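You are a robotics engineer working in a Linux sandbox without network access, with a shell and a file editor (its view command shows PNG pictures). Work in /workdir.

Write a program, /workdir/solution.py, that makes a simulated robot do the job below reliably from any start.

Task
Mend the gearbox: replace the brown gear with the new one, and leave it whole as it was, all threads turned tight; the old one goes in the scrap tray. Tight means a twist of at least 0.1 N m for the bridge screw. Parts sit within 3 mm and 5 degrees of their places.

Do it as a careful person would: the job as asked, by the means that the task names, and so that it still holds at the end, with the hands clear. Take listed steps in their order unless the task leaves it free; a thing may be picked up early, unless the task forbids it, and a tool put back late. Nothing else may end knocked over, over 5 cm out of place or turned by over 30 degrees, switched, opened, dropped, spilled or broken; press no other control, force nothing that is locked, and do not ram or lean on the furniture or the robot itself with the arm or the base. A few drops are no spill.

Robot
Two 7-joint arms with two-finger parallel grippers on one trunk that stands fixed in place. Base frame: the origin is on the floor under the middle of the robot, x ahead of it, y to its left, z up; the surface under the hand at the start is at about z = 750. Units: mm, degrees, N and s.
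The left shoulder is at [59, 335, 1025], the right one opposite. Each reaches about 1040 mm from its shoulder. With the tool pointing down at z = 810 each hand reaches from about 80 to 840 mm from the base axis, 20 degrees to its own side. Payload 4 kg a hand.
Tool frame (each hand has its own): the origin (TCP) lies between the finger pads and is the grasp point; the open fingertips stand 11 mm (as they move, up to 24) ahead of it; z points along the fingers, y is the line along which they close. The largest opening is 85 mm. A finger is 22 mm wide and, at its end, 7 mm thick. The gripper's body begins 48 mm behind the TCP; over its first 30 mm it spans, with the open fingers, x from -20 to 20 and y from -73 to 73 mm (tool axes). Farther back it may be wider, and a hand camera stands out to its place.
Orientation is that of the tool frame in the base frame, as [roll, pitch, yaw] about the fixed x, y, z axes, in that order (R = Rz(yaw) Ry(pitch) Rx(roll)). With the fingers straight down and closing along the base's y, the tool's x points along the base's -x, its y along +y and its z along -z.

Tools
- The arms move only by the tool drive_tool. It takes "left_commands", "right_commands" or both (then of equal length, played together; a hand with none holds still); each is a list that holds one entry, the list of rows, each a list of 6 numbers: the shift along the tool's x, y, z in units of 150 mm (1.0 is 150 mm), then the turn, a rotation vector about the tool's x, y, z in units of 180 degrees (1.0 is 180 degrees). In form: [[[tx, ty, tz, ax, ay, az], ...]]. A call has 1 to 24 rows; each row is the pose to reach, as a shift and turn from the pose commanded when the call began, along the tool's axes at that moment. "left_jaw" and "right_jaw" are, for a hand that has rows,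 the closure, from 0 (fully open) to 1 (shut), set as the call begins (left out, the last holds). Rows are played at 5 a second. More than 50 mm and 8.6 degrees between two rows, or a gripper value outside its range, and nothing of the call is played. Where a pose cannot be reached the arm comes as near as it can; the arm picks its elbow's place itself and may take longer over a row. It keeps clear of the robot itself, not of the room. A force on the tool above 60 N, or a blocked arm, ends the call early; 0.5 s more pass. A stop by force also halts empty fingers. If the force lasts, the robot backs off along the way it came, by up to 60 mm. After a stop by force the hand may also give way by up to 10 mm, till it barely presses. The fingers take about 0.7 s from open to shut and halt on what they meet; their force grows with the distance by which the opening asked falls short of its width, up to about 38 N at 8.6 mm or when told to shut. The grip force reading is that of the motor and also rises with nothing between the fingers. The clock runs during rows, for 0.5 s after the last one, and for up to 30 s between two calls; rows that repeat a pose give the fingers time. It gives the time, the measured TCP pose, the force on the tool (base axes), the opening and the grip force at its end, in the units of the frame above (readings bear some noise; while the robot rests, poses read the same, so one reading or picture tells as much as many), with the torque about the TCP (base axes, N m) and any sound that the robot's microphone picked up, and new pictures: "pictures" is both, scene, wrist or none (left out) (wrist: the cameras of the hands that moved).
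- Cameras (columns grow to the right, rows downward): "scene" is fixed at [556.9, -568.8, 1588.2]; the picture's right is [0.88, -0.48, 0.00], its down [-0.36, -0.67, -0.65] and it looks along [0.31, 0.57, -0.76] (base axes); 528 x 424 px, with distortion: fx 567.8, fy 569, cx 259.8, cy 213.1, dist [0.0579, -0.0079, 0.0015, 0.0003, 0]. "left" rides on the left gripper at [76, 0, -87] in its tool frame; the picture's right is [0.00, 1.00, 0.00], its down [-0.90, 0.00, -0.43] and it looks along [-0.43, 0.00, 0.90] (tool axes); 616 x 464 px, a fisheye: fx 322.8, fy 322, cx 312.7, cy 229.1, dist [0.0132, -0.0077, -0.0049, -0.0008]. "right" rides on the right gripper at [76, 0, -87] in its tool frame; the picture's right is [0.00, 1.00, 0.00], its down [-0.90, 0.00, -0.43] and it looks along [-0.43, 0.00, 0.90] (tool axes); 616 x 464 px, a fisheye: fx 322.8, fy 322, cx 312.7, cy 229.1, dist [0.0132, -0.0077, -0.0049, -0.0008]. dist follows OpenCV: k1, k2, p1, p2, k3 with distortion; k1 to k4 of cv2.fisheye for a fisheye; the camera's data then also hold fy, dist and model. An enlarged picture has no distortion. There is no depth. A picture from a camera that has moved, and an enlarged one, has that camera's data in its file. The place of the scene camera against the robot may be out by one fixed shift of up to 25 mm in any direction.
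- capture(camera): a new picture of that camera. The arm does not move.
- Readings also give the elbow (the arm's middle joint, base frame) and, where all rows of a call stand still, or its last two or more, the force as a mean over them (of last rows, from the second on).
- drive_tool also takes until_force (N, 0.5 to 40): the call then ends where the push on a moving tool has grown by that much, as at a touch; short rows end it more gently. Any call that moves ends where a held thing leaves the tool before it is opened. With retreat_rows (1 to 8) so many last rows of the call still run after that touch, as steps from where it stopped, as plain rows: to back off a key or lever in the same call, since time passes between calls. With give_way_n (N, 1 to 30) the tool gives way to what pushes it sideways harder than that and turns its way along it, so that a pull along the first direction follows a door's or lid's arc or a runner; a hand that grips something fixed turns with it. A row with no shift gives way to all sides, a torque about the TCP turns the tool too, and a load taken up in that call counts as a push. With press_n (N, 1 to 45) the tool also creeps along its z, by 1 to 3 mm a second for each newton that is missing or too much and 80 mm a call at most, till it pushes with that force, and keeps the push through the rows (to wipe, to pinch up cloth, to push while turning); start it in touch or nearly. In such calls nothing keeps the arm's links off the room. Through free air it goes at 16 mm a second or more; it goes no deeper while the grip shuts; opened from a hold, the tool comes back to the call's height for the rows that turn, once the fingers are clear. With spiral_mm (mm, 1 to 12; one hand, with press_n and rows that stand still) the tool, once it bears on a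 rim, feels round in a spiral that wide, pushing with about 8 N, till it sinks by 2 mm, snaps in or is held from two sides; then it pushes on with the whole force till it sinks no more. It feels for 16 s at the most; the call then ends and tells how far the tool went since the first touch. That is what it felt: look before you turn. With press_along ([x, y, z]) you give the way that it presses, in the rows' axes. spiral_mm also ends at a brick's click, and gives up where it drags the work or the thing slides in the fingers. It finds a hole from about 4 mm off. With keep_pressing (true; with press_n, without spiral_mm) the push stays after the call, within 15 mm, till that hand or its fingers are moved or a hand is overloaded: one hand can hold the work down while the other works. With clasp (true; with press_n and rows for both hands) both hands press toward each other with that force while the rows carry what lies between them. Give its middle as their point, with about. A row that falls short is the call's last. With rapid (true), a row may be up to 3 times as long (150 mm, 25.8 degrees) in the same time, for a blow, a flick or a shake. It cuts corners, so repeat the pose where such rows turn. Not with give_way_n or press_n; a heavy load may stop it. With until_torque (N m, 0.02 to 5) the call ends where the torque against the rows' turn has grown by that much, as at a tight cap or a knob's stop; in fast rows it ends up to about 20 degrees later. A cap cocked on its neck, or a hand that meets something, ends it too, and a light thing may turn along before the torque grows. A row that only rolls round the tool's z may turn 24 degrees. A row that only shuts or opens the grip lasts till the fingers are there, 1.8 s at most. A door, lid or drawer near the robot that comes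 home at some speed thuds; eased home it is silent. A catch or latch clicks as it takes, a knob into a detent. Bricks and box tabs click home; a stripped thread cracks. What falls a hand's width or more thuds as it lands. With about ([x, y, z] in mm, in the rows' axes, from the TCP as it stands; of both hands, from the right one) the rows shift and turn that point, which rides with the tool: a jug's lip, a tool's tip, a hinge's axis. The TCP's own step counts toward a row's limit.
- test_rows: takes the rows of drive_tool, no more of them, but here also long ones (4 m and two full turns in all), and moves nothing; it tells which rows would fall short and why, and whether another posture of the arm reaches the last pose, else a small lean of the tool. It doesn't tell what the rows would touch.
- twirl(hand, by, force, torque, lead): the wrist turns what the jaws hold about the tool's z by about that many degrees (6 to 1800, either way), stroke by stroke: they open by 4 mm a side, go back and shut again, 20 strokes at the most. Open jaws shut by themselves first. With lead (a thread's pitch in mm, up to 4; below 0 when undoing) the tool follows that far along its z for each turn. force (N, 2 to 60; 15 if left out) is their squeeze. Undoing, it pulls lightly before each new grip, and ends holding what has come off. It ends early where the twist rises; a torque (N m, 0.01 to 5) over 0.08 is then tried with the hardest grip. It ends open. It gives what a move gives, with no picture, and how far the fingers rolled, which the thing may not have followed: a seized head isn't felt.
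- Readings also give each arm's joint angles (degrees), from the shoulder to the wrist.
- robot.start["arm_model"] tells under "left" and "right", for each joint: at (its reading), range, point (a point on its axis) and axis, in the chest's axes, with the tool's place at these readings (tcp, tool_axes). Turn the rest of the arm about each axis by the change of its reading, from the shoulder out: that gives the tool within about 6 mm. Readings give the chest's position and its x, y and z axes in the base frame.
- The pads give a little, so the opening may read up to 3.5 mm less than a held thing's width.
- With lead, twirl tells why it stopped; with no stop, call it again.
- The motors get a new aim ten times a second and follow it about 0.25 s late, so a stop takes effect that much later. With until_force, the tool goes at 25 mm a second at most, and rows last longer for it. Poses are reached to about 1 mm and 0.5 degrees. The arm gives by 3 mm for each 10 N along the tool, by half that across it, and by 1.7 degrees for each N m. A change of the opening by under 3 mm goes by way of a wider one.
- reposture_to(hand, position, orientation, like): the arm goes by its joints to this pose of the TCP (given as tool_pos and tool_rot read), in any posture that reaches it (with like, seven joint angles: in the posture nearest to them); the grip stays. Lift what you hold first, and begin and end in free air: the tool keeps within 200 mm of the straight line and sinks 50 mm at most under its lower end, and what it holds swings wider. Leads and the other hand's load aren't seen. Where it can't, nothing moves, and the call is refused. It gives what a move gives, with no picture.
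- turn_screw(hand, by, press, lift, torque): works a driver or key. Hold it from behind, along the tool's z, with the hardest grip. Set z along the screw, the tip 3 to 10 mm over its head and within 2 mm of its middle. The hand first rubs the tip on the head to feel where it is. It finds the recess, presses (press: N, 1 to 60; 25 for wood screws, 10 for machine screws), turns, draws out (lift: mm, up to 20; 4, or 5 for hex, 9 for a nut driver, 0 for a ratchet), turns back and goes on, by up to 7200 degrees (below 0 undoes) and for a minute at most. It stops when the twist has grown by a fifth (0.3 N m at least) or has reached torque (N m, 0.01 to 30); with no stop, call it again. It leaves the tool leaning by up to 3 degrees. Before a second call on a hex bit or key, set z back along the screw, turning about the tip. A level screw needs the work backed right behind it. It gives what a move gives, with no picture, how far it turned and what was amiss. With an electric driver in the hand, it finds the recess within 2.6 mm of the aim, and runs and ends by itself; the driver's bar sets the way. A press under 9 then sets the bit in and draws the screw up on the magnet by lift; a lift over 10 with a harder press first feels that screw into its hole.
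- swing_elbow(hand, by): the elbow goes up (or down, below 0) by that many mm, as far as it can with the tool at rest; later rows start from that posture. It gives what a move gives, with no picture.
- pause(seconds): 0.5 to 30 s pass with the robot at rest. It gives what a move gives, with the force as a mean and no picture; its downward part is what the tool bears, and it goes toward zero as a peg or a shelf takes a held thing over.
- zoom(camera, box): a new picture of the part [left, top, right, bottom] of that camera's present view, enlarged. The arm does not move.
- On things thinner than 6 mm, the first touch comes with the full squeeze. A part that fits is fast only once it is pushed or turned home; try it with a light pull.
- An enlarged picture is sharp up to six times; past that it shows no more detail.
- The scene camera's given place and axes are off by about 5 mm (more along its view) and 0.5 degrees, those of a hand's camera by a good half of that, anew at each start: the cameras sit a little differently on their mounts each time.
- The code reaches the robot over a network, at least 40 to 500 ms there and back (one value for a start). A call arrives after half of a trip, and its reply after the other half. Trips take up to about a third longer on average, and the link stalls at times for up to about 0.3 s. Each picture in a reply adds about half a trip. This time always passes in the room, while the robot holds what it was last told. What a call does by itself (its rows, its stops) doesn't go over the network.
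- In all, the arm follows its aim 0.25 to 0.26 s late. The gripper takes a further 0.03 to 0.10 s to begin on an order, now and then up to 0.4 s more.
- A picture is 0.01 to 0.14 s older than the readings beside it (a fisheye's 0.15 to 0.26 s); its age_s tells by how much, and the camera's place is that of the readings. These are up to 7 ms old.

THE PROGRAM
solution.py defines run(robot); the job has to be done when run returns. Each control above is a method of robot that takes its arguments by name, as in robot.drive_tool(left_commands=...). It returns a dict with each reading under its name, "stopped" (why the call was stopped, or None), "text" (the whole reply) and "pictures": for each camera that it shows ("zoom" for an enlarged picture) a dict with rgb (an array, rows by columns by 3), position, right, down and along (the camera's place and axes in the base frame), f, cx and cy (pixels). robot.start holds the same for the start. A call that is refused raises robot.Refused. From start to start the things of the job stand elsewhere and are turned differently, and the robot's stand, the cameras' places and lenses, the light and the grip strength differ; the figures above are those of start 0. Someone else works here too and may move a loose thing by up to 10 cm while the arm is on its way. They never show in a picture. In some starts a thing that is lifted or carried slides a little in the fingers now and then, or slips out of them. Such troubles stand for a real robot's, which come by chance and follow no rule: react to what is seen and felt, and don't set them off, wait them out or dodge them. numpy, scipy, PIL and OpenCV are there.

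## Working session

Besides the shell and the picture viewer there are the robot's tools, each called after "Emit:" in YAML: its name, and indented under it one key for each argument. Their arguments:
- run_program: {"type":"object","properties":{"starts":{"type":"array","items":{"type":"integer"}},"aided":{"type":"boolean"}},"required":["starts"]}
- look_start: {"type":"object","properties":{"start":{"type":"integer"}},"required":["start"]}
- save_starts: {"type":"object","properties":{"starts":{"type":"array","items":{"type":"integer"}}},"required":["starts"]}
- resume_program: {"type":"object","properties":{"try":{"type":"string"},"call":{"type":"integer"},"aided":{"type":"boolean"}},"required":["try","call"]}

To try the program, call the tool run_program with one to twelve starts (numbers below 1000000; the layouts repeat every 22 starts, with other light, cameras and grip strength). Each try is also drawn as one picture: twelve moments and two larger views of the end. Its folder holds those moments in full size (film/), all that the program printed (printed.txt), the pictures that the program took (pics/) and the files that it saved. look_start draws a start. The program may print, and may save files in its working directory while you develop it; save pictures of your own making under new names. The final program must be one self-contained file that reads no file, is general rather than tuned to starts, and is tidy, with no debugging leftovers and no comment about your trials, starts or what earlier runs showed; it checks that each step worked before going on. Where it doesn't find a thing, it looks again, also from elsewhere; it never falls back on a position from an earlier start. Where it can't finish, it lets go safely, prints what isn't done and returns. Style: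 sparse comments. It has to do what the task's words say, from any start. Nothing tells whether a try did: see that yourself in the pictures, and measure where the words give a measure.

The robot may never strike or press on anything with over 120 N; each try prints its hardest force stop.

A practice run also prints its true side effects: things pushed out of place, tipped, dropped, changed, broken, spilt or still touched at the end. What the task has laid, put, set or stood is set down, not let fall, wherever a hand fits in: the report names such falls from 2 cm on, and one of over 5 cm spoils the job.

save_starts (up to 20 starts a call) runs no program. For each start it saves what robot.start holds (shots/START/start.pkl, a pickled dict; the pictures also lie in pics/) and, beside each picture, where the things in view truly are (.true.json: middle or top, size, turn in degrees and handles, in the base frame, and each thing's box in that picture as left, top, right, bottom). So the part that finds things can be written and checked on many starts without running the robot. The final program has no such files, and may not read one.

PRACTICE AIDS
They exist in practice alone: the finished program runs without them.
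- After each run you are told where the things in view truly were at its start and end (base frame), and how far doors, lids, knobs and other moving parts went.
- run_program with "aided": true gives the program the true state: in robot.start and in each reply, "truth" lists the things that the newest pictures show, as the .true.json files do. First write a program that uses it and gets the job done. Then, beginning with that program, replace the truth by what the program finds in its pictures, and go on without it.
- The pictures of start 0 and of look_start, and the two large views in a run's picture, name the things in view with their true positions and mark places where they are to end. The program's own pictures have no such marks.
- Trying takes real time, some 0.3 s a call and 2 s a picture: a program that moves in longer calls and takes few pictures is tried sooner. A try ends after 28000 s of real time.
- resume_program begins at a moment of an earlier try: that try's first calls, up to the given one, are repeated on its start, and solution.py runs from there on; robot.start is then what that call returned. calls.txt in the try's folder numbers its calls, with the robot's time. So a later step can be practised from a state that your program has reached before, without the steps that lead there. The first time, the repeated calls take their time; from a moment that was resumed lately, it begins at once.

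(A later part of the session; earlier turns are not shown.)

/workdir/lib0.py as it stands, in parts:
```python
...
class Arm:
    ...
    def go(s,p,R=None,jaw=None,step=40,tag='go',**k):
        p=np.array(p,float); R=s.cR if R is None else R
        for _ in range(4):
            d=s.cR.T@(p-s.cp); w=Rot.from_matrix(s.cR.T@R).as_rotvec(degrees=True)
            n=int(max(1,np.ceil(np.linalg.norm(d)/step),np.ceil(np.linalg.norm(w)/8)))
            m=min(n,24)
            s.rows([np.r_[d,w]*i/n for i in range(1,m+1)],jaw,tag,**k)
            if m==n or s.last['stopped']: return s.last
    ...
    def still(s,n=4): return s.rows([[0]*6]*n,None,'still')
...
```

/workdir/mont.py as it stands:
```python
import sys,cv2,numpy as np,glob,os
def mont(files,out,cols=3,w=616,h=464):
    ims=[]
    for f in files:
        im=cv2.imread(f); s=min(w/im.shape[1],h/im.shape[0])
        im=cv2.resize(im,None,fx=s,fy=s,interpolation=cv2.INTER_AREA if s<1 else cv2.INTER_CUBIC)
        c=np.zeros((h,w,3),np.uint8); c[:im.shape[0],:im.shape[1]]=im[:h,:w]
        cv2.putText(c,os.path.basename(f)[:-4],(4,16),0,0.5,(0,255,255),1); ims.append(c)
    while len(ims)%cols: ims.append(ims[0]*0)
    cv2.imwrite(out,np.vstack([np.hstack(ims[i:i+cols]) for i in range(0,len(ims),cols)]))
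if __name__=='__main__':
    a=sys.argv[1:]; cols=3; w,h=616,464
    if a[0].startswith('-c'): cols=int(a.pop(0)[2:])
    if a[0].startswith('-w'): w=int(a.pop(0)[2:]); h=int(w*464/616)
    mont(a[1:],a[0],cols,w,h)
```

```bash
cd /workdir; sed -e 's/  */ /g' $(ls -d runs/* | tail -1)/printed.txt | cut -c1-150 | grep -v ' go \| jaw '
```

```text
 7.7 r roll [646. -93.6 899.4] e [ 0. 0.4 -0.6] [-0.1 -0.17 -0.3 ] F [ 0.1 0. -0.8] T [0.02 0. 0.01] gap 16.8 0.1 q [ 55.2 -118.2] 
 18.9 r roll [645. -94.6 874.5] e [-1. -0.6 -0.13] [0.05 0.19 0.5 ] F [-3.4 1.7 -0.4] T [0.04 0.1 0.02] gap 10.3 38.2 q [ 54.5 131.4] 
 21.4 r still [645. -94.6 874.4] e [-1. -0.6 -2.23] [0.15 0.29 0.5 ] F [-2.7 1.1 -1.1] T [0.06 0.13 0.01] gap 10.3 37.3 q [ 54.4 131.5] 
 28.9 r roll [646.6 -95. 874.8] e [ 0.6 -1. 0.17] [ 0.09 -0.05 0. ] F [ 0.1 -0.2 -0.1] T [ 0.01 0.01 -0.02] gap 17.5 0.2 q [ 57.5 -115.8] 
 36.4 r roll [646.4 -94.7 875.2] e [ 0.4 -0.7 -0.27] [ 0.05 -0.01 0.2 ] F [-2.5 1. -0.7] T [-0.05 0.04 0. ] gap 10.5 37.9 q [ 54.5 131.2] 
 38.9 r still [646.5 -94.4 875.6] e [ 0.5 -0.4 -1.87] [ 0.15 -0.01 0. ] F [ 0. 0.9 -4.9] T [ 0.02 0.01 -0.01] gap 10.5 37.9 q [ 54.5 131.1] 
 46.6 r roll [647. -95. 874.6] e [ 1. -1. -0.87] [ 0.04 -0.14 -0.2 ] F [ 0.2 -0.1 -0.4] T [0.03 0. 0. ] gap 17.4 0.1 q [ 57.5 -115.9] 
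 54.1 r roll [645.9 -94.5 875.6] e [-0.1 -0.5 -0.7] [0.15 0.09 0.2 ] F [-0.6 1.3 -0.4] T [ 0. -0.02 -0.02] gap 10.3 37.5 q [ 54.5 131.3] 
 56.7 r still [646.3 -94.6 875.7] e [ 0.3 -0.6 -2.6] [0.15 0.19 0.1 ] F [-2.4 1.7 -5. ] T [-0.05 0.06 0.02] gap 10.3 38.0 q [ 54.2 131.4] 
 64.2 r roll [645.4 -94. 875.3] e [-0.6 0. -1. ] [0.14 0.04 0. ] F [-1.9 0.5 0.6] T [-0.06 -0.08 -0.03] gap 16.4 0.2 q [ 57.6 -115.8] 
 72.1 r roll [645.8 -94.9 876.4] e [-0.2 -0.9 -0.73] [ 0.15 -0.21 0.5 ] F [ 1.9 2.8 -3.7] T [0.02 0.03 0.03] gap 10.6 37.3 q [ 54.9 131.5] 
 74.7 r still [645.8 -94.9 876.4] e [-0.2 -0.9 -2.73] [ 0.15 -0.21 0.5 ] F [ 1.8 3. -5.3] T [ 0.06 -0.03 0.01] gap 10.6 37.7 q [ 54.9 131.5] 
 82.3 r roll [647.2 -94.7 877.3] e [ 1.2 -0.7 0.17] [-0.01 -0.22 -0.4 ] F [1. 0.1 0.8] T [-0.01 -0.04 -0.01] gap 16.9 0.0 q [ 57.3 -116.2] 
 89.8 r roll [646.3 -94.7 877.8] e [ 0.3 -0.7 -0.17] [0.05 0.09 0.2 ] F [-0.7 0.6 -0.4] T [-0.05 -0.05 0.01] gap 10.4 38.3 q [ 54.1 131.6] 
 92.4 r still [646.3 -94.7 877.8] e [ 0.3 -0.7 -2.17] [ 0.05 0.09 -0. ] F [-0.2 0.8 -3.4] T [ 0.01 0.01 -0.01] gap 10.4 37.4 q [ 54.1 131.5] 
 99.8 r roll [647.1 -95.3 877.2] e [ 1.1 -1.3 -0.77] [-0.01 -0.22 -0.2 ] F [ 0.2 -0.8 1.1] T [0.02 0. 0. ] gap 17.4 0.1 q [ 57.4 -116. ] 
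 107.3 r roll [646.5 -94.8 878. ] e [ 0.5 -0.8 -0.8] [ 0.05 -0.01 0.1 ] F [-0.6 0.3 -0.2] T [-0.02 -0.03 -0.02] gap 10.5 38.5 q [ 54.3 131.4] 
 110.0 r still [646.7 -94.6 878.2] e [ 0.7 -0.6 -2.6] [ 0.05 0.09 -0.1 ] F [-1.9 0.8 -5.3] T [0.05 0.04 0. ] gap 10.5 37.3 q [ 54.1 131.4] 
 TRUE bridge screw [646.0, 49.0, 845.0] -90.0 0 [836.0, 853.0]
 TRUE bridge screw [646.0, -95.0, 850.0] -89.0 0 [841.0, 858.0]
 TRUE bridge screw [646.0, 49.0, 844.0] -90.0 0 [836.0, 853.0]
 TRUE bridge screw [646.0, -95.0, 849.0] -89.0 0 [841.0, 858.0]
 118.2 r roll [646.1 -95. 878.3] e [ 0.1 -1. -0.5] [ 0.04 -0.14 0.1 ] F [ 0.2 0.2 -0.7] T [ 0. -0.01 0.03] gap 16.6 0.1 q [ 57.5 -115.8] 
 125.8 r roll [645.8 -94.6 879.6] e [-0.2 -0.6 -0.03] [0.05 0.29 0.5 ] F [-1. 2.5 -0.6] T [-0.02 0.05 0.03] gap 10.3 37.4 q [ 53.8 132.1] 
 128.3 r still [645.7 -94.5 879.8] e [-0.3 -0.5 -1.83] [0.05 0.19 0.1 ] F [-0.9 0.7 -5.2] T [ 0.02 -0.01 0. ] gap 10.3 37.4 q [ 54. 131.6] 
 TRUE bridge screw [646.0, 49.0, 844.0] -90.0 0 [836.0, 853.0]
 TRUE bridge screw [646.0, -95.0, 851.0] -153.0 0 [842.0, 859.0]
 TRUE bridge screw [646.0, 49.0, 844.0] -90.0 0 [836.0, 853.0]
 TRUE bridge screw [646.0, -95.0, 850.0] -153.0 0 [842.0, 859.0]
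 136.6 r roll [646.7 -94.7 878.6] e [ 0.7 -0.7 -1.03] [-0.05 -0.09 0. ] F [ 0.5 0.7 -0.3] T [-0.03 0. 0. ] gap 17.3 0.0 q [ 57.1 -116. ] 
 144.3 r roll [646.6 -94.8 879.8] e [ 0.6 -0.8 -0.67] [ 0.35 -0.01 0.3 ] F [-0.5 0.5 0. ] T [ 0.03 0.01 -0.01] gap 10.1 37.8 q [ 54.2 131.8] 
 146.9 r still [646.5 -95. 881.1] e [ 0.5 -1. -1.37] [ 0.25 -0.01 0.1 ] F [-0.1 1.1 -1. ] T [ 0.01 0. -0.03] gap 10.1 37.6 q [ 54.1 131.7] 
 TRUE bridge screw [646.0, 49.0, 844.0] -90.0 0 [836.0, 853.0]
 TRUE bridge screw [646.0, -95.0, 853.0] 149.0 1 [844.0, 861.0]
 TRUE bridge screw [646.0, 49.0, 844.0] -90.0 0 [836.0, 853.0]
 TRUE bridge screw [646.0, -95.0, 850.0] 149.0 0 [842.0, 859.0]
 155.1 r roll [646.7 -95.1 880.7] e [ 0.7 -1.1 0.23] [-0.05 -0.09 -0.1 ] F [ 0.6 -0.8 0.4] T [ 0.01 -0.03 0.01] gap 17.4 0.0 q [ 57. -115.5] 
 162.7 r roll [646. -95.1 881.3] e [ 0. -1.1 0. ] [ 0.15 -0.01 0.3 ] F [0.8 0. 0.2] T [0.02 0.02 0. ] gap 10.4 37.1 q [ 54.2 134. ] 
 165.2 r still [645.8 -95.2 883. ] e [-0.2 -1.2 -0.3] [ 0.15 -0.01 0.1 ] F [ 0.1 -1. -0.4] T [-0.03 0.02 0.02] gap 10.4 37.9 q [ 54.1 134. ] 
 TRUE bridge screw [646.0, 49.0, 844.0] -90.0 0 [836.0, 853.0]
 TRUE bridge screw [646.0, -95.0, 853.0] 89.0 0 [845.0, 862.0]
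 TRUE bridge screw [646.0, 49.0, 844.0] -90.0 0 [836.0, 853.0]
 TRUE bridge screw [646.0, -95.0, 850.0] 89.0 0 [842.0, 859.0]
 173.5 r roll [646.3 -94.8 881.2] e [ 0.3 -0.8 -0.1] [-0.01 -0.22 -0. ] F [-0.7 0.7 0.2] T [ 0.03 -0.02 0.03] gap 17.6 0.0 q [ 57.3 -115.3] 
 181.2 r roll [646.6 -93.8 882.6] e [0.6 0.2 0.47] [ 0.25 -0.21 0.5 ] F [-1. -0.1 3.6] T [-0.02 0.01 0.02] gap 0.0 27.3 q [ 54.2 134.2] 
 183.2 r still [646.6 -93.9 883.6] e [ 0.6 0.1 -0.53] [ 0.15 -0.21 0.1 ] F [ 0.8 0.1 -0.1] T [ 0. 0. -0.01] gap 0.0 30.7 q [ 54. 134.] ['stopped in ro
 TRUE bridge screw [646.0, 49.0, 844.0] -90.0 0 [836.0, 853.0]
 TRUE bridge screw [646.0, -95.0, 850.0] 28.0 0 [842.0, 859.0]
 TRUE bridge screw [646.0, 49.0, 844.0] -90.0 0 [836.0, 853.0]
 TRUE bridge screw [646.0, -95.0, 850.0] 28.0 0 [842.0, 859.0]
 191.5 r roll [646.6 -94.4 882.4] e [ 0.6 -0.4 0.27] [-0.08 -0.06 -0.2 ] F [ 0.6 -0.2 -0.6] T [-0.07 -0.02 0.02] gap 16.7 0.0 q [ 57.3 -114.8] 
 193.9 r roll [645.5 -93.9 881.5] e [-0.5 0.1 -0.63] [-0.1 -0. 0.3] F [-0.5 0. -0.1] T [ 0.01 -0.07 0.02] gap 16.7 0.2 q [ 55.5 -29.6] 
 200.9 r roll [645.7 49.1 900.6] e [-0.3 -0.9 0.6] [-0.04 0.14 -0. ] F [-0.1 0.3 -0.8] T [ 0. 0.01 -0.03] gap 16.7 0.1 q [ 22.7 -144.6] 
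 213.2 r roll [645.4 49.6 874.7] e [-0.6 -0.4 -0.03] [ 0.14 0.16 -0.1 ] F [ 0. -1.3 0.4] T [-0.06 -0.03 0.01] gap 10.3 37.8 q [ 24.9 138.2] 
 215.8 r still [645.2 49.7 874.7] e [-0.8 -0.3 -2.03] [-0.06 -0.04 -0.1 ] F [ 2. -1.5 -6.7] T [-0.06 -0.09 0. ] gap 10.3 37.6 q [ 25.5 138. ] 
 224.2 r roll [645. 49.9 874.7] e [-1. -0.1 -0.03] [ 0.09 -0.05 -0.2 ] F [-0.5 0.6 -0.1] T [-0.01 0.01 -0.02] gap 17.2 0.0 q [ 28. -141.6] 
 232.3 r roll [645.4 50. 875.6] e [-0.6 -0. 0.03] [-0.06 -0.14 -0.1 ] F [ 0. 0.6 -0.1] T [-0.01 -0.01 -0.04] gap 10.3 37.6 q [ 25.5 139.2] 
 234.9 r still [645.5 50. 875.7] e [-0.5 -0. -1.87] [-0.06 -0.14 -0.2 ] F [ 0.3 0.2 -5.5] T [ 0.02 -0.05 -0.02] gap 10.3 37.5 q [ 25.4 139.2] 
 242.9 r roll [645.1 49.5 875.3] e [-0.9 -0.5 -0.27] [ 0. -0. -0.5] F [ 0.6 -0.7 -0.6] T [-0.01 -0.01 0.01] gap 17.2 0.0 q [ 27.5 -144.2] 
 251.1 r roll [645.2 49.6 876.3] e [-0.8 -0.4 -0.1] [ 0.04 0.06 -0.1 ] F [-1.8 0. -0.4] T [-0.02 0.01 0. ] gap 10.4 38.4 q [ 25. 140.1] 
 253.6 r still [645.2 49.6 876.4] e [-0.8 -0.4 -2. ] [ 0.04 0.06 -0.1 ] F [-0.2 0. -4.1] T [ 0.03 0.01 -0.03] gap 10.4 37.9 q [ 25. 140.1] 
 261.7 r roll [644.9 50.5 877. ] e [-1.1 0.5 0.6] [ 0.04 -0.14 -0.1 ] F [-0.6 -0.8 0.6] T [-0.02 -0.01 0. ] gap 16.4 0.0 q [ 27.6 -142.1] 
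 270.0 r roll [645.4 50.1 877.4] e [-0.6 0.1 0.17] [ 0.04 -0.24 -0.2 ] F [-1.1 -0.2 -0.3] T [ 0.01 0.02 -0.02] gap 10.4 38.2 q [ 25.1 136.9] 
 272.6 r still [645.4 50.1 877.4] e [-0.6 0.1 -1.83] [ 0.04 -0.24 -0.2 ] F [-1.1 -0.2 -3.3] T [-0.02 0.03 -0.02] gap 10.4 37.9 q [ 25. 137.] 
 280.8 r roll [645.2 50.1 877.3] e [-0.8 0.1 0.07] [ 0.04 -0.14 -0.2 ] F [-0.1 0.2 0.2] T [-0.04 0.03 -0.01] gap 17.0 0.1 q [ 27.3 -143.2] 
 288.9 r roll [645.4 50.2 878.4] e [-0.6 0.2 0.33] [ 0.14 -0.24 0. ] F [ 1.8 2. -0.1] T [ 0.01 -0.08 -0.05] gap 10.7 37.7 q [ 25.6 138. ] 
 291.4 r still [645.5 50.1 878.5] e [-0.5 0.1 -1.57] [ 0.04 -0.14 -0.2 ] F [ 1. 0.6 -4.9] T [-0.01 -0.04 -0.04] gap 10.7 38.0 q [ 25.1 138. ] 
 299.5 r roll [645.3 50.4 878.2] e [-0.7 0.4 0.13] [ 0.09 -0.05 -0.2 ] F [-0.9 0.6 0.5] T [ 0. -0.02 -0.03] gap 17.1 0.1 q [ 27.1 -142.9] 
 307.5 r roll [645.7 50. 879. ] e [-0.3 -0. 0.1] [ 0.04 -0.14 -0.2 ] F [-0.2 -0.4 0. ] T [ 0. -0.02 0.01] gap 10.6 38.3 q [ 24.7 138.1] 
 310.1 r still [645.8 50. 879.1] e [-0.2 -0. -1.8] [ 0.04 -0.14 -0.1 ] F [-0.7 -0.1 -4.7] T [ 0.01 -0.03 0. ] gap 10.6 37.5 q [ 24.6 138.3] 
 TRUE bridge screw [646.0, 50.0, 850.0] -91.0 0 [841.0, 858.0]
 TRUE bridge screw [646.0, -94.0, 850.0] 30.0 0 [842.0, 859.0]
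 TRUE bridge screw [646.0, 50.0, 849.0] -91.0 0 [841.0, 858.0]
 TRUE bridge screw [646.0, -94.0, 850.0] 30.0 0 [842.0, 859.0]
 319.0 r roll [644.8 49.5 879.4] e [-1.2 -0.5 0.5] [ 0.17 -0.1 -0.1 ] F [-0.1 -1.4 0.7] T [ 0.03 -0.04 0. ] gap 16.6 0.0 q [ 27.8 -142.1] 
 327.1 r roll [645.4 50.2 879.8] e [-0.6 0.2 0.07] [ 0.04 -0.14 -0.1 ] F [ 0.3 1.1 -0.9] T [-0.02 0. 0.02] gap 10.5 37.5 q [ 24.7 138.5] 
 329.6 r still [645.5 50.2 879.9] e [-0.5 0.2 -1.83] [ 0.04 -0.14 -0.3 ] F [-1.1 0.1 -5.3] T [-0.01 0. -0.01] gap 10.5 37.9 q [ 24.6 138.3] 
 TRUE bridge screw [646.0, 50.0, 850.0] -153.0 0 [842.0, 859.0]
 TRUE bridge screw [646.0, -94.0, 850.0] 30.0 0 [842.0, 859.0]
 TRUE bridge screw [646.0, 50.0, 850.0] -153.0 0 [842.0, 859.0]
 TRUE bridge screw [646.0, -94.0, 850.0] 30.0 0 [842.0, 859.0]
 338.4 r roll [645.3 49.7 880.3] e [-0.7 -0.3 0.57] [ 0.17 -0.1 -0.1 ] F [-0.1 0.9 -0.3] T [0.03 0.03 0. ] gap 17.1 0.0 q [ 27.3 -141.6] 
 346.6 r roll [645.4 50.1 882.8] e [-0.6 0.1 2.23] [ 0.44 -0.04 -0.1 ] F [ 0.4 -0.3 5.2] T [-0.08 0.01 -0.02] gap 0.2 28.3 q [ 24.5 137.9] 
 349.1 r still [644.9 49.4 882.7] e [-1.1 -0.6 0.13] [-0.06 0.06 -0.1 ] F [-0.1 0.7 0.1] T [-0.02 -0.02 0.01] gap 0.2 28.2 q [ 23.6 138.1] 
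 TRUE bridge screw [645.0, 50.0, 850.0] 115.0 0 [842.0, 859.0]
 TRUE bridge screw [645.0, -94.0, 850.0] 32.0 0 [842.0, 859.0]
 TRUE bridge screw [645.0, 50.0, 850.0] 116.0 0 [842.0, 859.0]
 TRUE bridge screw [645.0, -94.0, 850.0] 32.0 0 [842.0, 859.0]
 357.9 r roll [646. 49.8 880.5] e [ 0. -0.2 -0.07] [ 0.17 -0.1 -0.2 ] F [-0.3 0.9 0.1] T [ 0. 0.01 -0.02] gap 16.8 0.0 q [ 27.1 -141.7] 
 366.0 r roll [645.4 49.7 882.7] e [-0.6 -0.3 1.3] [ 0.24 -0.04 -0. ] F [ 0.2 -1.5 2. ] T [-0.01 -0.02 0. ] gap 0.0 27.6 q [ 24.1 138.1] 
 368.6 r still [645.5 49.6 882.8] e [-0.5 -0.4 -0.6] [ 0.14 -0.04 -0.3 ] F [0.3 0.1 1.3] T [-0.03 -0.04 0.03] gap 0.0 28.2 q [ 24.1 137.8] 
 TRUE bridge screw [645.0, 50.0, 850.0] 56.0 0 [842.0, 859.0]
 TRUE bridge screw [645.0, -94.0, 850.0] 32.0 0 [842.0, 859.0]
 TRUE bridge screw [645.0, 50.0, 850.0] 56.0 0 [842.0, 859.0]
 TRUE bridge screw [645.0, -94.0, 850.0] 32.0 0 [842.0, 859.0]
 377.6 r roll [646. 49.5 881.2] e [ 0. -0.5 -0.2] [ 0.21 -0.24 -0.1 ] F [-0.6 0.1 -0.3] T [ 0.02 -0.01 0.01] gap 16.6 0.1 q [ 27. -142.3] 
 380.2 r roll [645.8 49.1 881.6] e [-0.2 -0.9 0.2] [0.04 0.06 0.1 ] F [ 0.5 -0.5 -0.6] T [ 0.01 -0.05 -0.04] gap 16.6 0.0 q [ 24. -38.7] 
 TRUE red bearing bridge [645.0, -22.0, 852.0] -90.0 0 [843.0, 861.0]
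 TRUE bridge screw [645.0, 50.0, 850.0] 56.0 0 [842.0, 859.0]
 TRUE bridge screw [645.0, -94.0, 850.0] 32.0 0 [842.0, 859.0]
```

```bash
cd /workdir; cat >> lib0.py <<'E'
def pose(heading,lean=0):
    return Rot.from_euler('ZY',[heading,-lean],degrees=True).as_matrix()@np.diag([1.,-1,-1])
CAM=np.array([76.,0,-87]); CAX=np.array([[0,1,0],[-0.9024,0,-0.4307],[-0.4307,0,0.9024]])
def snap(A,P,half):
    c=CAX@(A.R.T@(np.array(P,float)-A.p)-CAM); r=np.hypot(c[0],c[1]); th=np.arctan2(r,c[2])
    u=np.array([312.7,229.1])+322.5*th*c[:2]/max(r,1e-6); h=322.5*half/np.linalg.norm(c)
    r=A.r.zoom(camera=A.h,box=[int(u[0]-h),int(u[1]-h),int(u[0]+h),int(u[1]+h)])
    keep(A,r,'zoom'); return r
LOG=[]
def keep(A,r,k):
    LOG.append(dict(pic=r['pictures'][k],p=A.p.copy(),R=A.R.copy(),hand=A.h,gap=A.gap,truth=r.get('truth'),keys=list(r.keys())))
    pickle.dump(LOG,open('log.pkl','wb'))
def shot(A):
    r=A.r.capture(camera=A.h); keep(A,r,A.h); return r
def view(A,P,dist,heading=0,lean=25.5,**k):
    R=pose(heading,lean); A.go(np.array(P,float)-R@(CAM+dist*CAX[2]),R,**k); A.still(2)
E
cat lib0.py > solution.py; cat >> solution.py <<'E'
def run(robot):
    A=Arm(robot,'right'); B=Arm(robot,'left')
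    A.go([600,-22,930],pose(60),jaw=0)
    C=[646,-22,849]
    for h,l,d in [(0,25.5,200),(70,20,200),(-70,20,220)]:
        view(A,C,d,h,l); shot(A); snap(A,C,90)
    view(A,[672,-170,760],260); shot(A); snap(A,[672,-160,765],40); snap(A,[672,-240,765],30); snap(A,[728,-194,775],42)
    view(A,[728,-194,775],190,-60,5);  snap(A,[728,-194,775],42)
    A.go([500,-250,1000],pose(0))
    B.go([500,200,1000],pose(90)); 
    view(B,[620,130,760],280); shot(B); snap(B,[570,105,765],70); snap(B,[672,115,765],25); snap(B,[640,242,765],75)
    view(B,[620,130,760],250,-80,0); shot(B); snap(B,[570,105,765],70); snap(B,[672,115,765],25)
    for h,l,d in [(0,25.5,200),(-70,20,220)]:
        view(B,C,d,h,l); shot(B); snap(B,C,90)
    view(B,C,200,-90,0); snap(B,[646,30,850],40)
E
```

```text
(no output)
```

Emit:
resume_program:
  try: "runs/006_start0"
  call: 185
  aided: true

```text
start 0: the program crashed; ended at 427 s after 39 calls; force stops 0; side effects: none; picture: runs/007_start0/film.png
truly, at the start (base frame, mm): new gear middle [728.0, -194.0, 772.0], turned 78.0 degrees; blue output gear middle [646.0, -56.0, 832.0], turned 3.0 degrees; red bearing bridge middle [646.0, -22.0, 852.0], turned -90.0 degrees; bridge screw middle [646.0, 50.0, 844.0], turned -90.0 degrees; bridge screw middle [646.0, -94.0, 844.0], turned -90.0 degrees; brown gear middle [646.0, -18.0, 827.0], turned 84.0 degrees; drive scrap top [640.0, 242.0, 762.0], turned -90.0 degrees; yellow cross screwdriver middle [572.0, -210.0, 773.0], turned -90.0 degrees; scrap tray middle [640.0, 242.0, 770.0], turned -90.0 degrees; gearbox frame middle [646.0, -22.0, 803.0], turned -90.0 degrees; repair board middle [620.0, -20.0, 759.0], turned -90.0 degrees; ball bearing middle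 [785.0, -200.0, 753.0], turned -90.0 degrees; tight bore of the green idler wheel middle [800.0, -260.0, 758.0], slid to 0.0 (shut 0.0, open 5.0); green idler wheel middle [800.0, -260.0, 756.0], turned -90.0 degrees; parts scale tare button middle [789.0, -115.0, 769.0], slid to -0.0 (shut 0.0, open 2.0)
truly, at the end (base frame, mm): new gear middle [728.0, -194.0, 771.0], turned 78.0 degrees; blue output gear middle [645.0, -56.0, 832.0], turned 3.0 degrees; red bearing bridge middle [645.0, -22.0, 852.0], turned -90.0 degrees; bridge screw middle [645.0, 50.0, 850.0], turned 56.0 degrees; bridge screw middle [645.0, -94.0, 850.0], turned 32.0 degrees; brown gear middle [645.0, -18.0, 827.0], turned 84.0 degrees; drive scrap top [640.0, 242.0, 762.0], turned -90.0 degrees; yellow cross screwdriver middle [572.0, -210.0, 773.0], turned -90.0 degrees; scrap tray middle [640.0, 242.0, 770.0], turned -90.0 degrees; gearbox frame middle [646.0, -22.0, 803.0], turned -90.0 degrees; repair board middle [620.0, -20.0, 759.0], turned -90.0 degrees; ball bearing middle [785.0, -200.0, 753.0], turned -90.0 degrees; tight bore of the green idler wheel middle [800.0, -260.0, 758.0], slid to 0.0 (shut 0.0, open 5.0); green idler wheel middle [800.0, -260.0, 756.0], turned -90.0 degrees; parts scale tare button middle [789.0, -115.0, 769.0], slid to -0.0 (shut 0.0, open 2.0); thumb nut middle [800.0, 360.0, 764.0], turned -63.0 degrees
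truly, parts that move: tight bore of the green idler wheel slides from 0 (shut) to 5 (open) mm: 0 at the start, 0 to 0 on the way, 0 at the end; parts scale tare button slides from 0 (shut) to 2 (open) mm: -0 at the start, -0 to -0 on the way, -0 at the end
gap 85.3 0.0 q [ 41.9 -79.7]  
 412.2 r go     [ 497.7 -247.9 1001.9] e [-2.3  2.1  1.9] [-0.  -0.3 -0.3] F [-0.2 -0.4  0.3] T [ 0.02  0.   -0.01] gap 85.3 0.0 q [ 88.4 -24.1]  
 415.1 l go     [ 496.   209.7 1015.2] e [-4.   9.7 15.2] [-0.2  -0.03 19.9 ] F [ 0.4 -0.1 -0.1] T [ 0.02  0.   -0.01] gap 85.3 0.0 q [ 84.7 175.4] ['left hand out of reach, approached as far as the arm can: row 10 (row 10: joint 6, 7 at its end (1 is at the shoulder); short by 5.0 mm and 5.0 degrees)'] 
 416.1 l go     [ 495.5  209.3 1014.2] e [-93.43  79.3   85.47] [-24.38  17.09 107.41] F [0.  0.3 0. ] T [-0.01  0.05 -0.05] gap 85.3 0.2 q [ 84.8 175.7] ['left hand out of reach, approached as far as the arm can: row 1 (row 1: joint 6, 7 at its end (1 is at the shoulder); short by 11.0 mm and 7.0 degrees)'] 
 417.3 l still  [ 495.5  209.3 1014.3] e [-93.43  79.3   85.57] [-24.35  17.1  107.32] F [-0.3 -0.5  0.2] T [-0.02 -0.01  0.  ] gap 85.3 0.1 q [ 84.9 175.7]  
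 419.9 l go     [ 494.   209.  1014.3] e [-131.5   110.19  115.7 ] [   0.73   -0.43 -170.6 ] F [-0.4 -0.5  0.3] T [ 0.03 -0.03 -0.04] gap 85.3 0.0 q [ 85.7 175.3] ['left hand out of reach, approached as far as the arm can: row 1 (row 1: joint 6, 7 at its end (1 is at the shoulder); short by 5.0 mm and 7.0 degrees)'] 
 421.1 l still  [ 494.   208.9 1014.2] e [-131.5   110.09  115.6 ] [   0.73   -0.43 -170.6 ] F [-0.3 -0.6  0.2] T [ 0.    0.01 -0.02] gap 85.3 0.0 q [ 85.6 175.3]  
 425.3 l go     [ 484.6  330.7 1052.7] e [-130.31  352.7   114.96] [   1.06   -0.19 -170.71] F [-0.2 -0.2  0. ] T [ 0.03 -0.03  0.01] gap 85.3 0.1 q [ 60.2 138.9]  
 426.5 l still  [ 484.9  330.7 1052.7] e [-130.01  352.7   114.96] [   1.07   -0.19 -170.91] F [ 0.6 -0.5 -1. ] T [ 0.02  0.02 -0.02] gap 85.3 0.1 q [ 60.2 139. ]  
Traceback (most recent call last):
  File "solution.py", line 77, in run
    view(B,C,d,h,l); shot(B); snap(B,C,90)
                              ~~~~^^^^^^^^
  File "solution.py", line 54, in snap
    r=A.r.zoom(camera=A.h,box=[int(u[0]-h),int(u[1]-h),int(u[0]+h),int(u[1]+h)])
Refused: -16 is not a number from 0 to 616
```

```bash
cd /workdir; D=$(ls -d runs/* | tail -1); sed -e 's/  */ /g' $D/printed.txt | cut -c1-250 | grep -v ' still '; ls $D $D/pics | head -80 | tr '\n' ' '
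```

```text
 384.7 r go [597.3 -21.3 930.1] e [-2.7 0.7 0.1] [ 0.11 -0.41 -0. ] F [ 0.7 -0.1 0.2] T [0.03 0. 0.02] gap 85.3 0.1 q [54. 13.5] 
 387.3 r go [614.5 -20.8 938.1] e [-0.41 1.2 0.36] [ 0.18 -0.4 0.09] F [-0.3 -0.5 0. ] T [ 0.01 0.01 -0.01] gap 85.3 0.0 q [ 82.6 -61. ] 
 391.8 r go [636.4 -42.2 939.8] e [-1.92 0.89 -0.51] [ 0.34 -0.22 0.07] F [ 0.2 0.3 -1. ] T [ 0.01 -0.03 -0.01] gap 85.3 0.2 q [68.4 27.7] 
 398.2 r go [636.9 -1.2 960.8] e [-2.08 1.52 0.58] [ 0.1 -0.26 0.1 ] F [-0.2 -0.2 0.3] T [0.02 0. 0.01] gap 85.3 0.0 q [ 19.4 -105.6] 
 402.9 r go [ 640.1 -168.7 909.1] e [-0.82 1.3 0.37] [ 0.09 -0.3 0.34] F [ 0.9 -0.8 -0.5] T [0.03 0.02 0.01] gap 85.3 0.0 q [ 94.9 -50.3] 
 408.1 r go [ 726.6 -192.6 861.3] e [-0.62 0.06 1.66] [ 0.01 -0.22 0.02] F [-0.8 0.4 0.6] T [-0.04 0.04 -0.01] gap 85.3 0.1 q [ 41.8 -79.7] 
 412.2 r go [ 497.7 -247.9 1001.9] e [-2.3 2.1 1.9] [-0. -0.3 -0.3] F [-0.2 -0.4 0.3] T [ 0.02 0. -0.01] gap 85.3 0.0 q [ 88.4 -24.1] 
 415.1 l go [ 496. 209.7 1015.2] e [-4. 9.7 15.2] [-0.2 -0.03 19.9 ] F [ 0.4 -0.1 -0.1] T [ 0.02 0. -0.01] gap 85.3 0.0 q [ 84.7 175.4] ['left hand out of reach, approached as far as the arm can: row 10 (row 10: joint 6, 7 at its end (1 is at the sho
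 416.1 l go [ 495.5 209.3 1014.2] e [-93.43 79.3 85.47] [-24.38 17.09 107.41] F [0. 0.3 0. ] T [-0.01 0.05 -0.05] gap 85.3 0.2 q [ 84.8 175.7] ['left hand out of reach, approached as far as the arm can: row 1 (row 1: joint 6, 7 at its end (1 is at th
 419.9 l go [ 494. 209. 1014.3] e [-131.5 110.19 115.7 ] [ 0.73 -0.43 -170.6 ] F [-0.4 -0.5 0.3] T [ 0.03 -0.03 -0.04] gap 85.3 0.0 q [ 85.7 175.3] ['left hand out of reach, approached as far as the arm can: row 1 (row 1: joint 6, 7 at its end (1 is 
 425.3 l go [ 484.6 330.7 1052.7] e [-130.31 352.7 114.96] [ 1.06 -0.19 -170.71] F [-0.2 -0.2 0. ] T [ 0.03 -0.03 0.01] gap 85.3 0.1 q [ 60.2 138.9] 
Traceback (most recent call last):
 File "solution.py", line 77, in run
 view(B,C,d,h,l); shot(B); snap(B,C,90)
 ~~~~^^^^^^^^
 File "solution.py", line 54, in snap
 r=A.r.zoom(camera=A.h,box=[int(u[0]-h),int(u[1]-h),int(u[0]+h),int(u[1]+h)])
Refused: -16 is not a number from 0 to 616
runs/007_start0: calls.txt film film.png log.pkl pics printed.txt solution.py  runs/007_start0/pics: 219_scene.json 219_scene.png 223_right.json 223_right.png 224_zoom.json 224_zoom.png 227_right.json 227_right.png 228_zoom.json 228_zoom.png 231_right.json 231_right.png 232_zoom.json 232_zoom.png 236_right.json 236_right.png 237_zoom.json 237_zoom.png 238_zoom.json 238_zoom.png 239_zoom.json 239_zoom.png 242_zoom.json 242_zoom.png 247_left.json 247_left.png 248_zoom.json 248_zoom.png 249_zoom.json 249_zoom.png 250_zoom.json 250_zoom.png 253_left.json 253_left.png 254_zoom.json 254_zoom.png 255_zoom.json 255_zoom.png 259_left.json 259_left.png 
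```

```bash
cd /workdir; P=runs/007_start0/pics; python3 mont.py -c3 -w620 v/a.png $P/223_right.png $P/224_zoom.png $P/228_zoom.png $P/232_zoom.png $P/236_right.png $P/237_zoom.png $P/238_zoom.png $P/239_zoom.png $P/242_zoom.png
```

```text
(no output)
```

View /workdir/v/a.png

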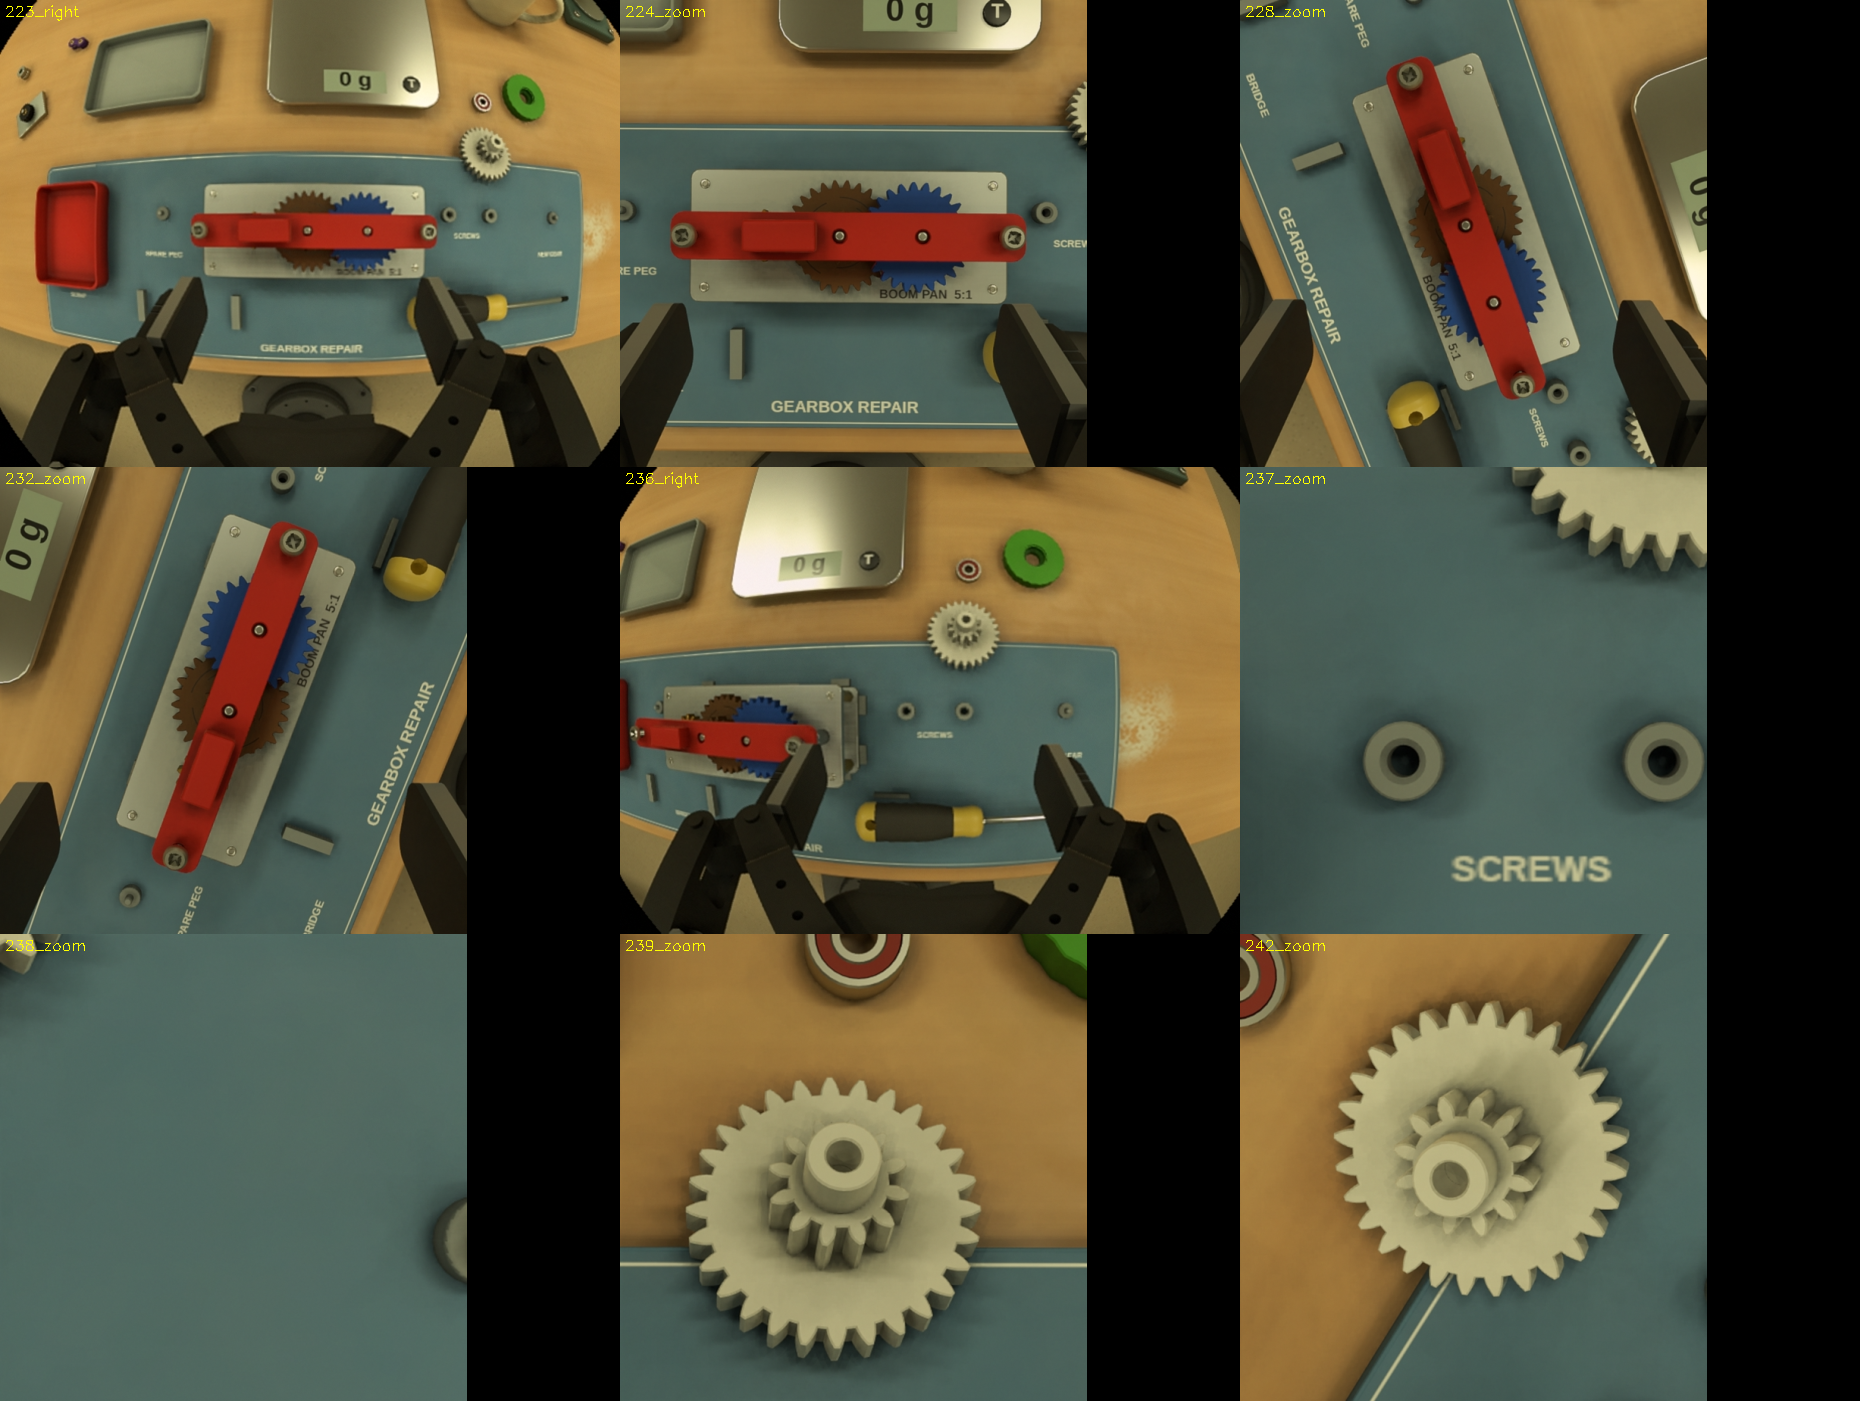

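```bash
cd /workdir; cat > geo.py <<'E'
import numpy as np,cv2,pickle
from scipy.spatial.transform import Rotation as Rot
np.set_printoptions(precision=2,suppress=True,linewidth=200)
def axes(pic): return np.array([pic['right'],pic['down'],pic['along']],float)
def proj(pic,P):
    c=(np.asarray(P,float)-pic['position'])@axes(pic).T
    x,y,z=c[...,0],c[...,1],c[...,2]
    if pic.get('model')=='fisheye':
        r=np.hypot(x,y)+1e-9; t=np.arctan2(r,z); k=pic['dist']; s=t*(1+k[0]*t**2+k[1]*t**4+k[2]*t**6+k[3]*t**8)/r
        a,b=x*s,y*s
    else: a,b=x/z,y/z
    return np.stack([pic['cx']+pic['f']*a,pic['cy']+pic.get('fy',pic['f'])*b],-1)
def rect(pic,x0,x1,y0,y1,z,s=2,grid=10):
    X,Y=np.meshgrid(x1-np.arange(int((x1-x0)*s))/s,y1-np.arange(int((y1-y0)*s))/s,indexing='ij')
    u=proj(pic,np.stack([X,Y,np.full_like(X,z)],-1)).astype(np.float32)
    im=cv2.remap(pic['rgb'][:,:,::-1].copy(),u[...,0],u[...,1],cv2.INTER_CUBIC)
    if grid:
        o=im.copy()
        for x in range(int(np.ceil(x0/grid)*grid),int(x1),grid):
            cv2.line(o,(0,int((x1-x)*s)),(o.shape[1],int((x1-x)*s)),(255,255,255),1); cv2.putText(im,str(x),(0,int((x1-x)*s)),0,0.35,(0,255,255))
        for y in range(int(np.ceil(y0/grid)*grid),int(y1),grid):
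            cv2.line(o,(int((y1-y)*s),0),(int((y1-y)*s),o.shape[0]),(255,255,255),1); cv2.putText(im,str(y),(int((y1-y)*s),10),0,0.35,(0,255,255))
        im=cv2.addWeighted(im,0.8,o,0.2,0)
    return im
E
python3 - <<'E'
import sys; sys.path.insert(0,'/workdir')
from geo import *
L=pickle.load(open('/workdir/runs/007_start0/log.pkl','rb'))
for l in L[:11]:
    p=l['pic']; print(l['R'].T@(p['position']-l['p']),(axes(p)@l['R']).round(4).ravel().tolist(),p['f'],p['cx'],p['cy'],p.get('fy'))
print(L[1]['keys'])
cv2.imwrite('/workdir/v/a.png',np.vstack([rect(L[0]['pic'],500,740,-360,320,769,2.8,20),rect(L[1]['pic'],596,696,-122,78,849,9.52,10)]))
E
```

```text
[ 75.72   0.35 -87.02] [0.0006, 1.0, -0.0002, -0.9031, 0.0005, -0.4296, -0.4296, 0.0005, 0.9031] 322.8 312.7 229.1 322.0
[ 75.72   0.35 -87.02] [0.0006, 1.0, -0.0002, -0.9031, 0.0005, -0.4295, -0.4295, 0.0004, 0.9031] 590.5 302.2 310.6 None
[ 76.07  -0.22 -86.4 ] [0.0005, 1.0, 0.0002, -0.9027, 0.0005, -0.4303, -0.4303, -0.0, 0.9026] 322.8 312.7 229.1 322.0
[ 76.03  -0.22 -86.31] [0.0006, 1.0, 0.0003, -0.9027, 0.0006, -0.4304, -0.4303, -0.0001, 0.9026] 590.5 302.2 305.6 None
[ 76.21   0.69 -86.91] [0.0007, 1.0, 0.0016, -0.9025, 0.0012, -0.4307, -0.4306, -0.0011, 0.9025] 322.8 312.7 229.1 322.0
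[ 76.21   0.69 -86.91] [0.0007, 1.0, 0.0016, -0.9024, 0.0013, -0.4307, -0.4307, -0.0011, 0.9024] 668.7 312.3 314.7 None
[ 75.86   0.25 -86.84] [-0.0005, 1.0, -0.0008, -0.9031, -0.0007, -0.4294, -0.4294, 0.0005, 0.9031] 322.8 312.7 229.1 322.0
[ 75.86   0.25 -86.84] [-0.0005, 1.0, -0.0008, -0.9031, -0.0007, -0.4294, -0.4294, 0.0005, 0.9031] 1925.6 383.1 305.3 None
[ 75.86   0.25 -86.84] [-0.0005, 1.0, -0.0008, -0.9032, -0.0007, -0.4293, -0.4293, 0.0005, 0.9032] 2297.9 -339.0 304.7 None
[ 75.86   0.25 -86.84] [-0.0005, 1.0, -0.0008, -0.9032, -0.0007, -0.4293, -0.4293, 0.0005, 0.9032] 1700.1 125.9 711.5 None
[ 76.15   0.35 -86.68] [0.0002, 1.0, 0.0002, -0.9028, 0.0002, -0.4301, -0.4301, -0.0002, 0.9028] 1362.5 313.3 315.1 None
['stopped', 'text', '1.83 times; it has an f, cx and cy of its own', 'truth', 'pictures']Traceback (most recent call last):
  File "<stdin>", line 7, in <module>
    return _nx.concatenate(arrs, 0, dtype=dtype, casting=casting)
           ~~~~~~~~~~~~~~~^^^^^^^^^^^^^^^^^^^^^^^^^^^^^^^^^^^^^^^
ValueError: all the input array dimensions except for the concatenation axis must match exactly, but along dimension 1, the array at index 0 has size 1903 and the array at index 1 has size 1904
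```

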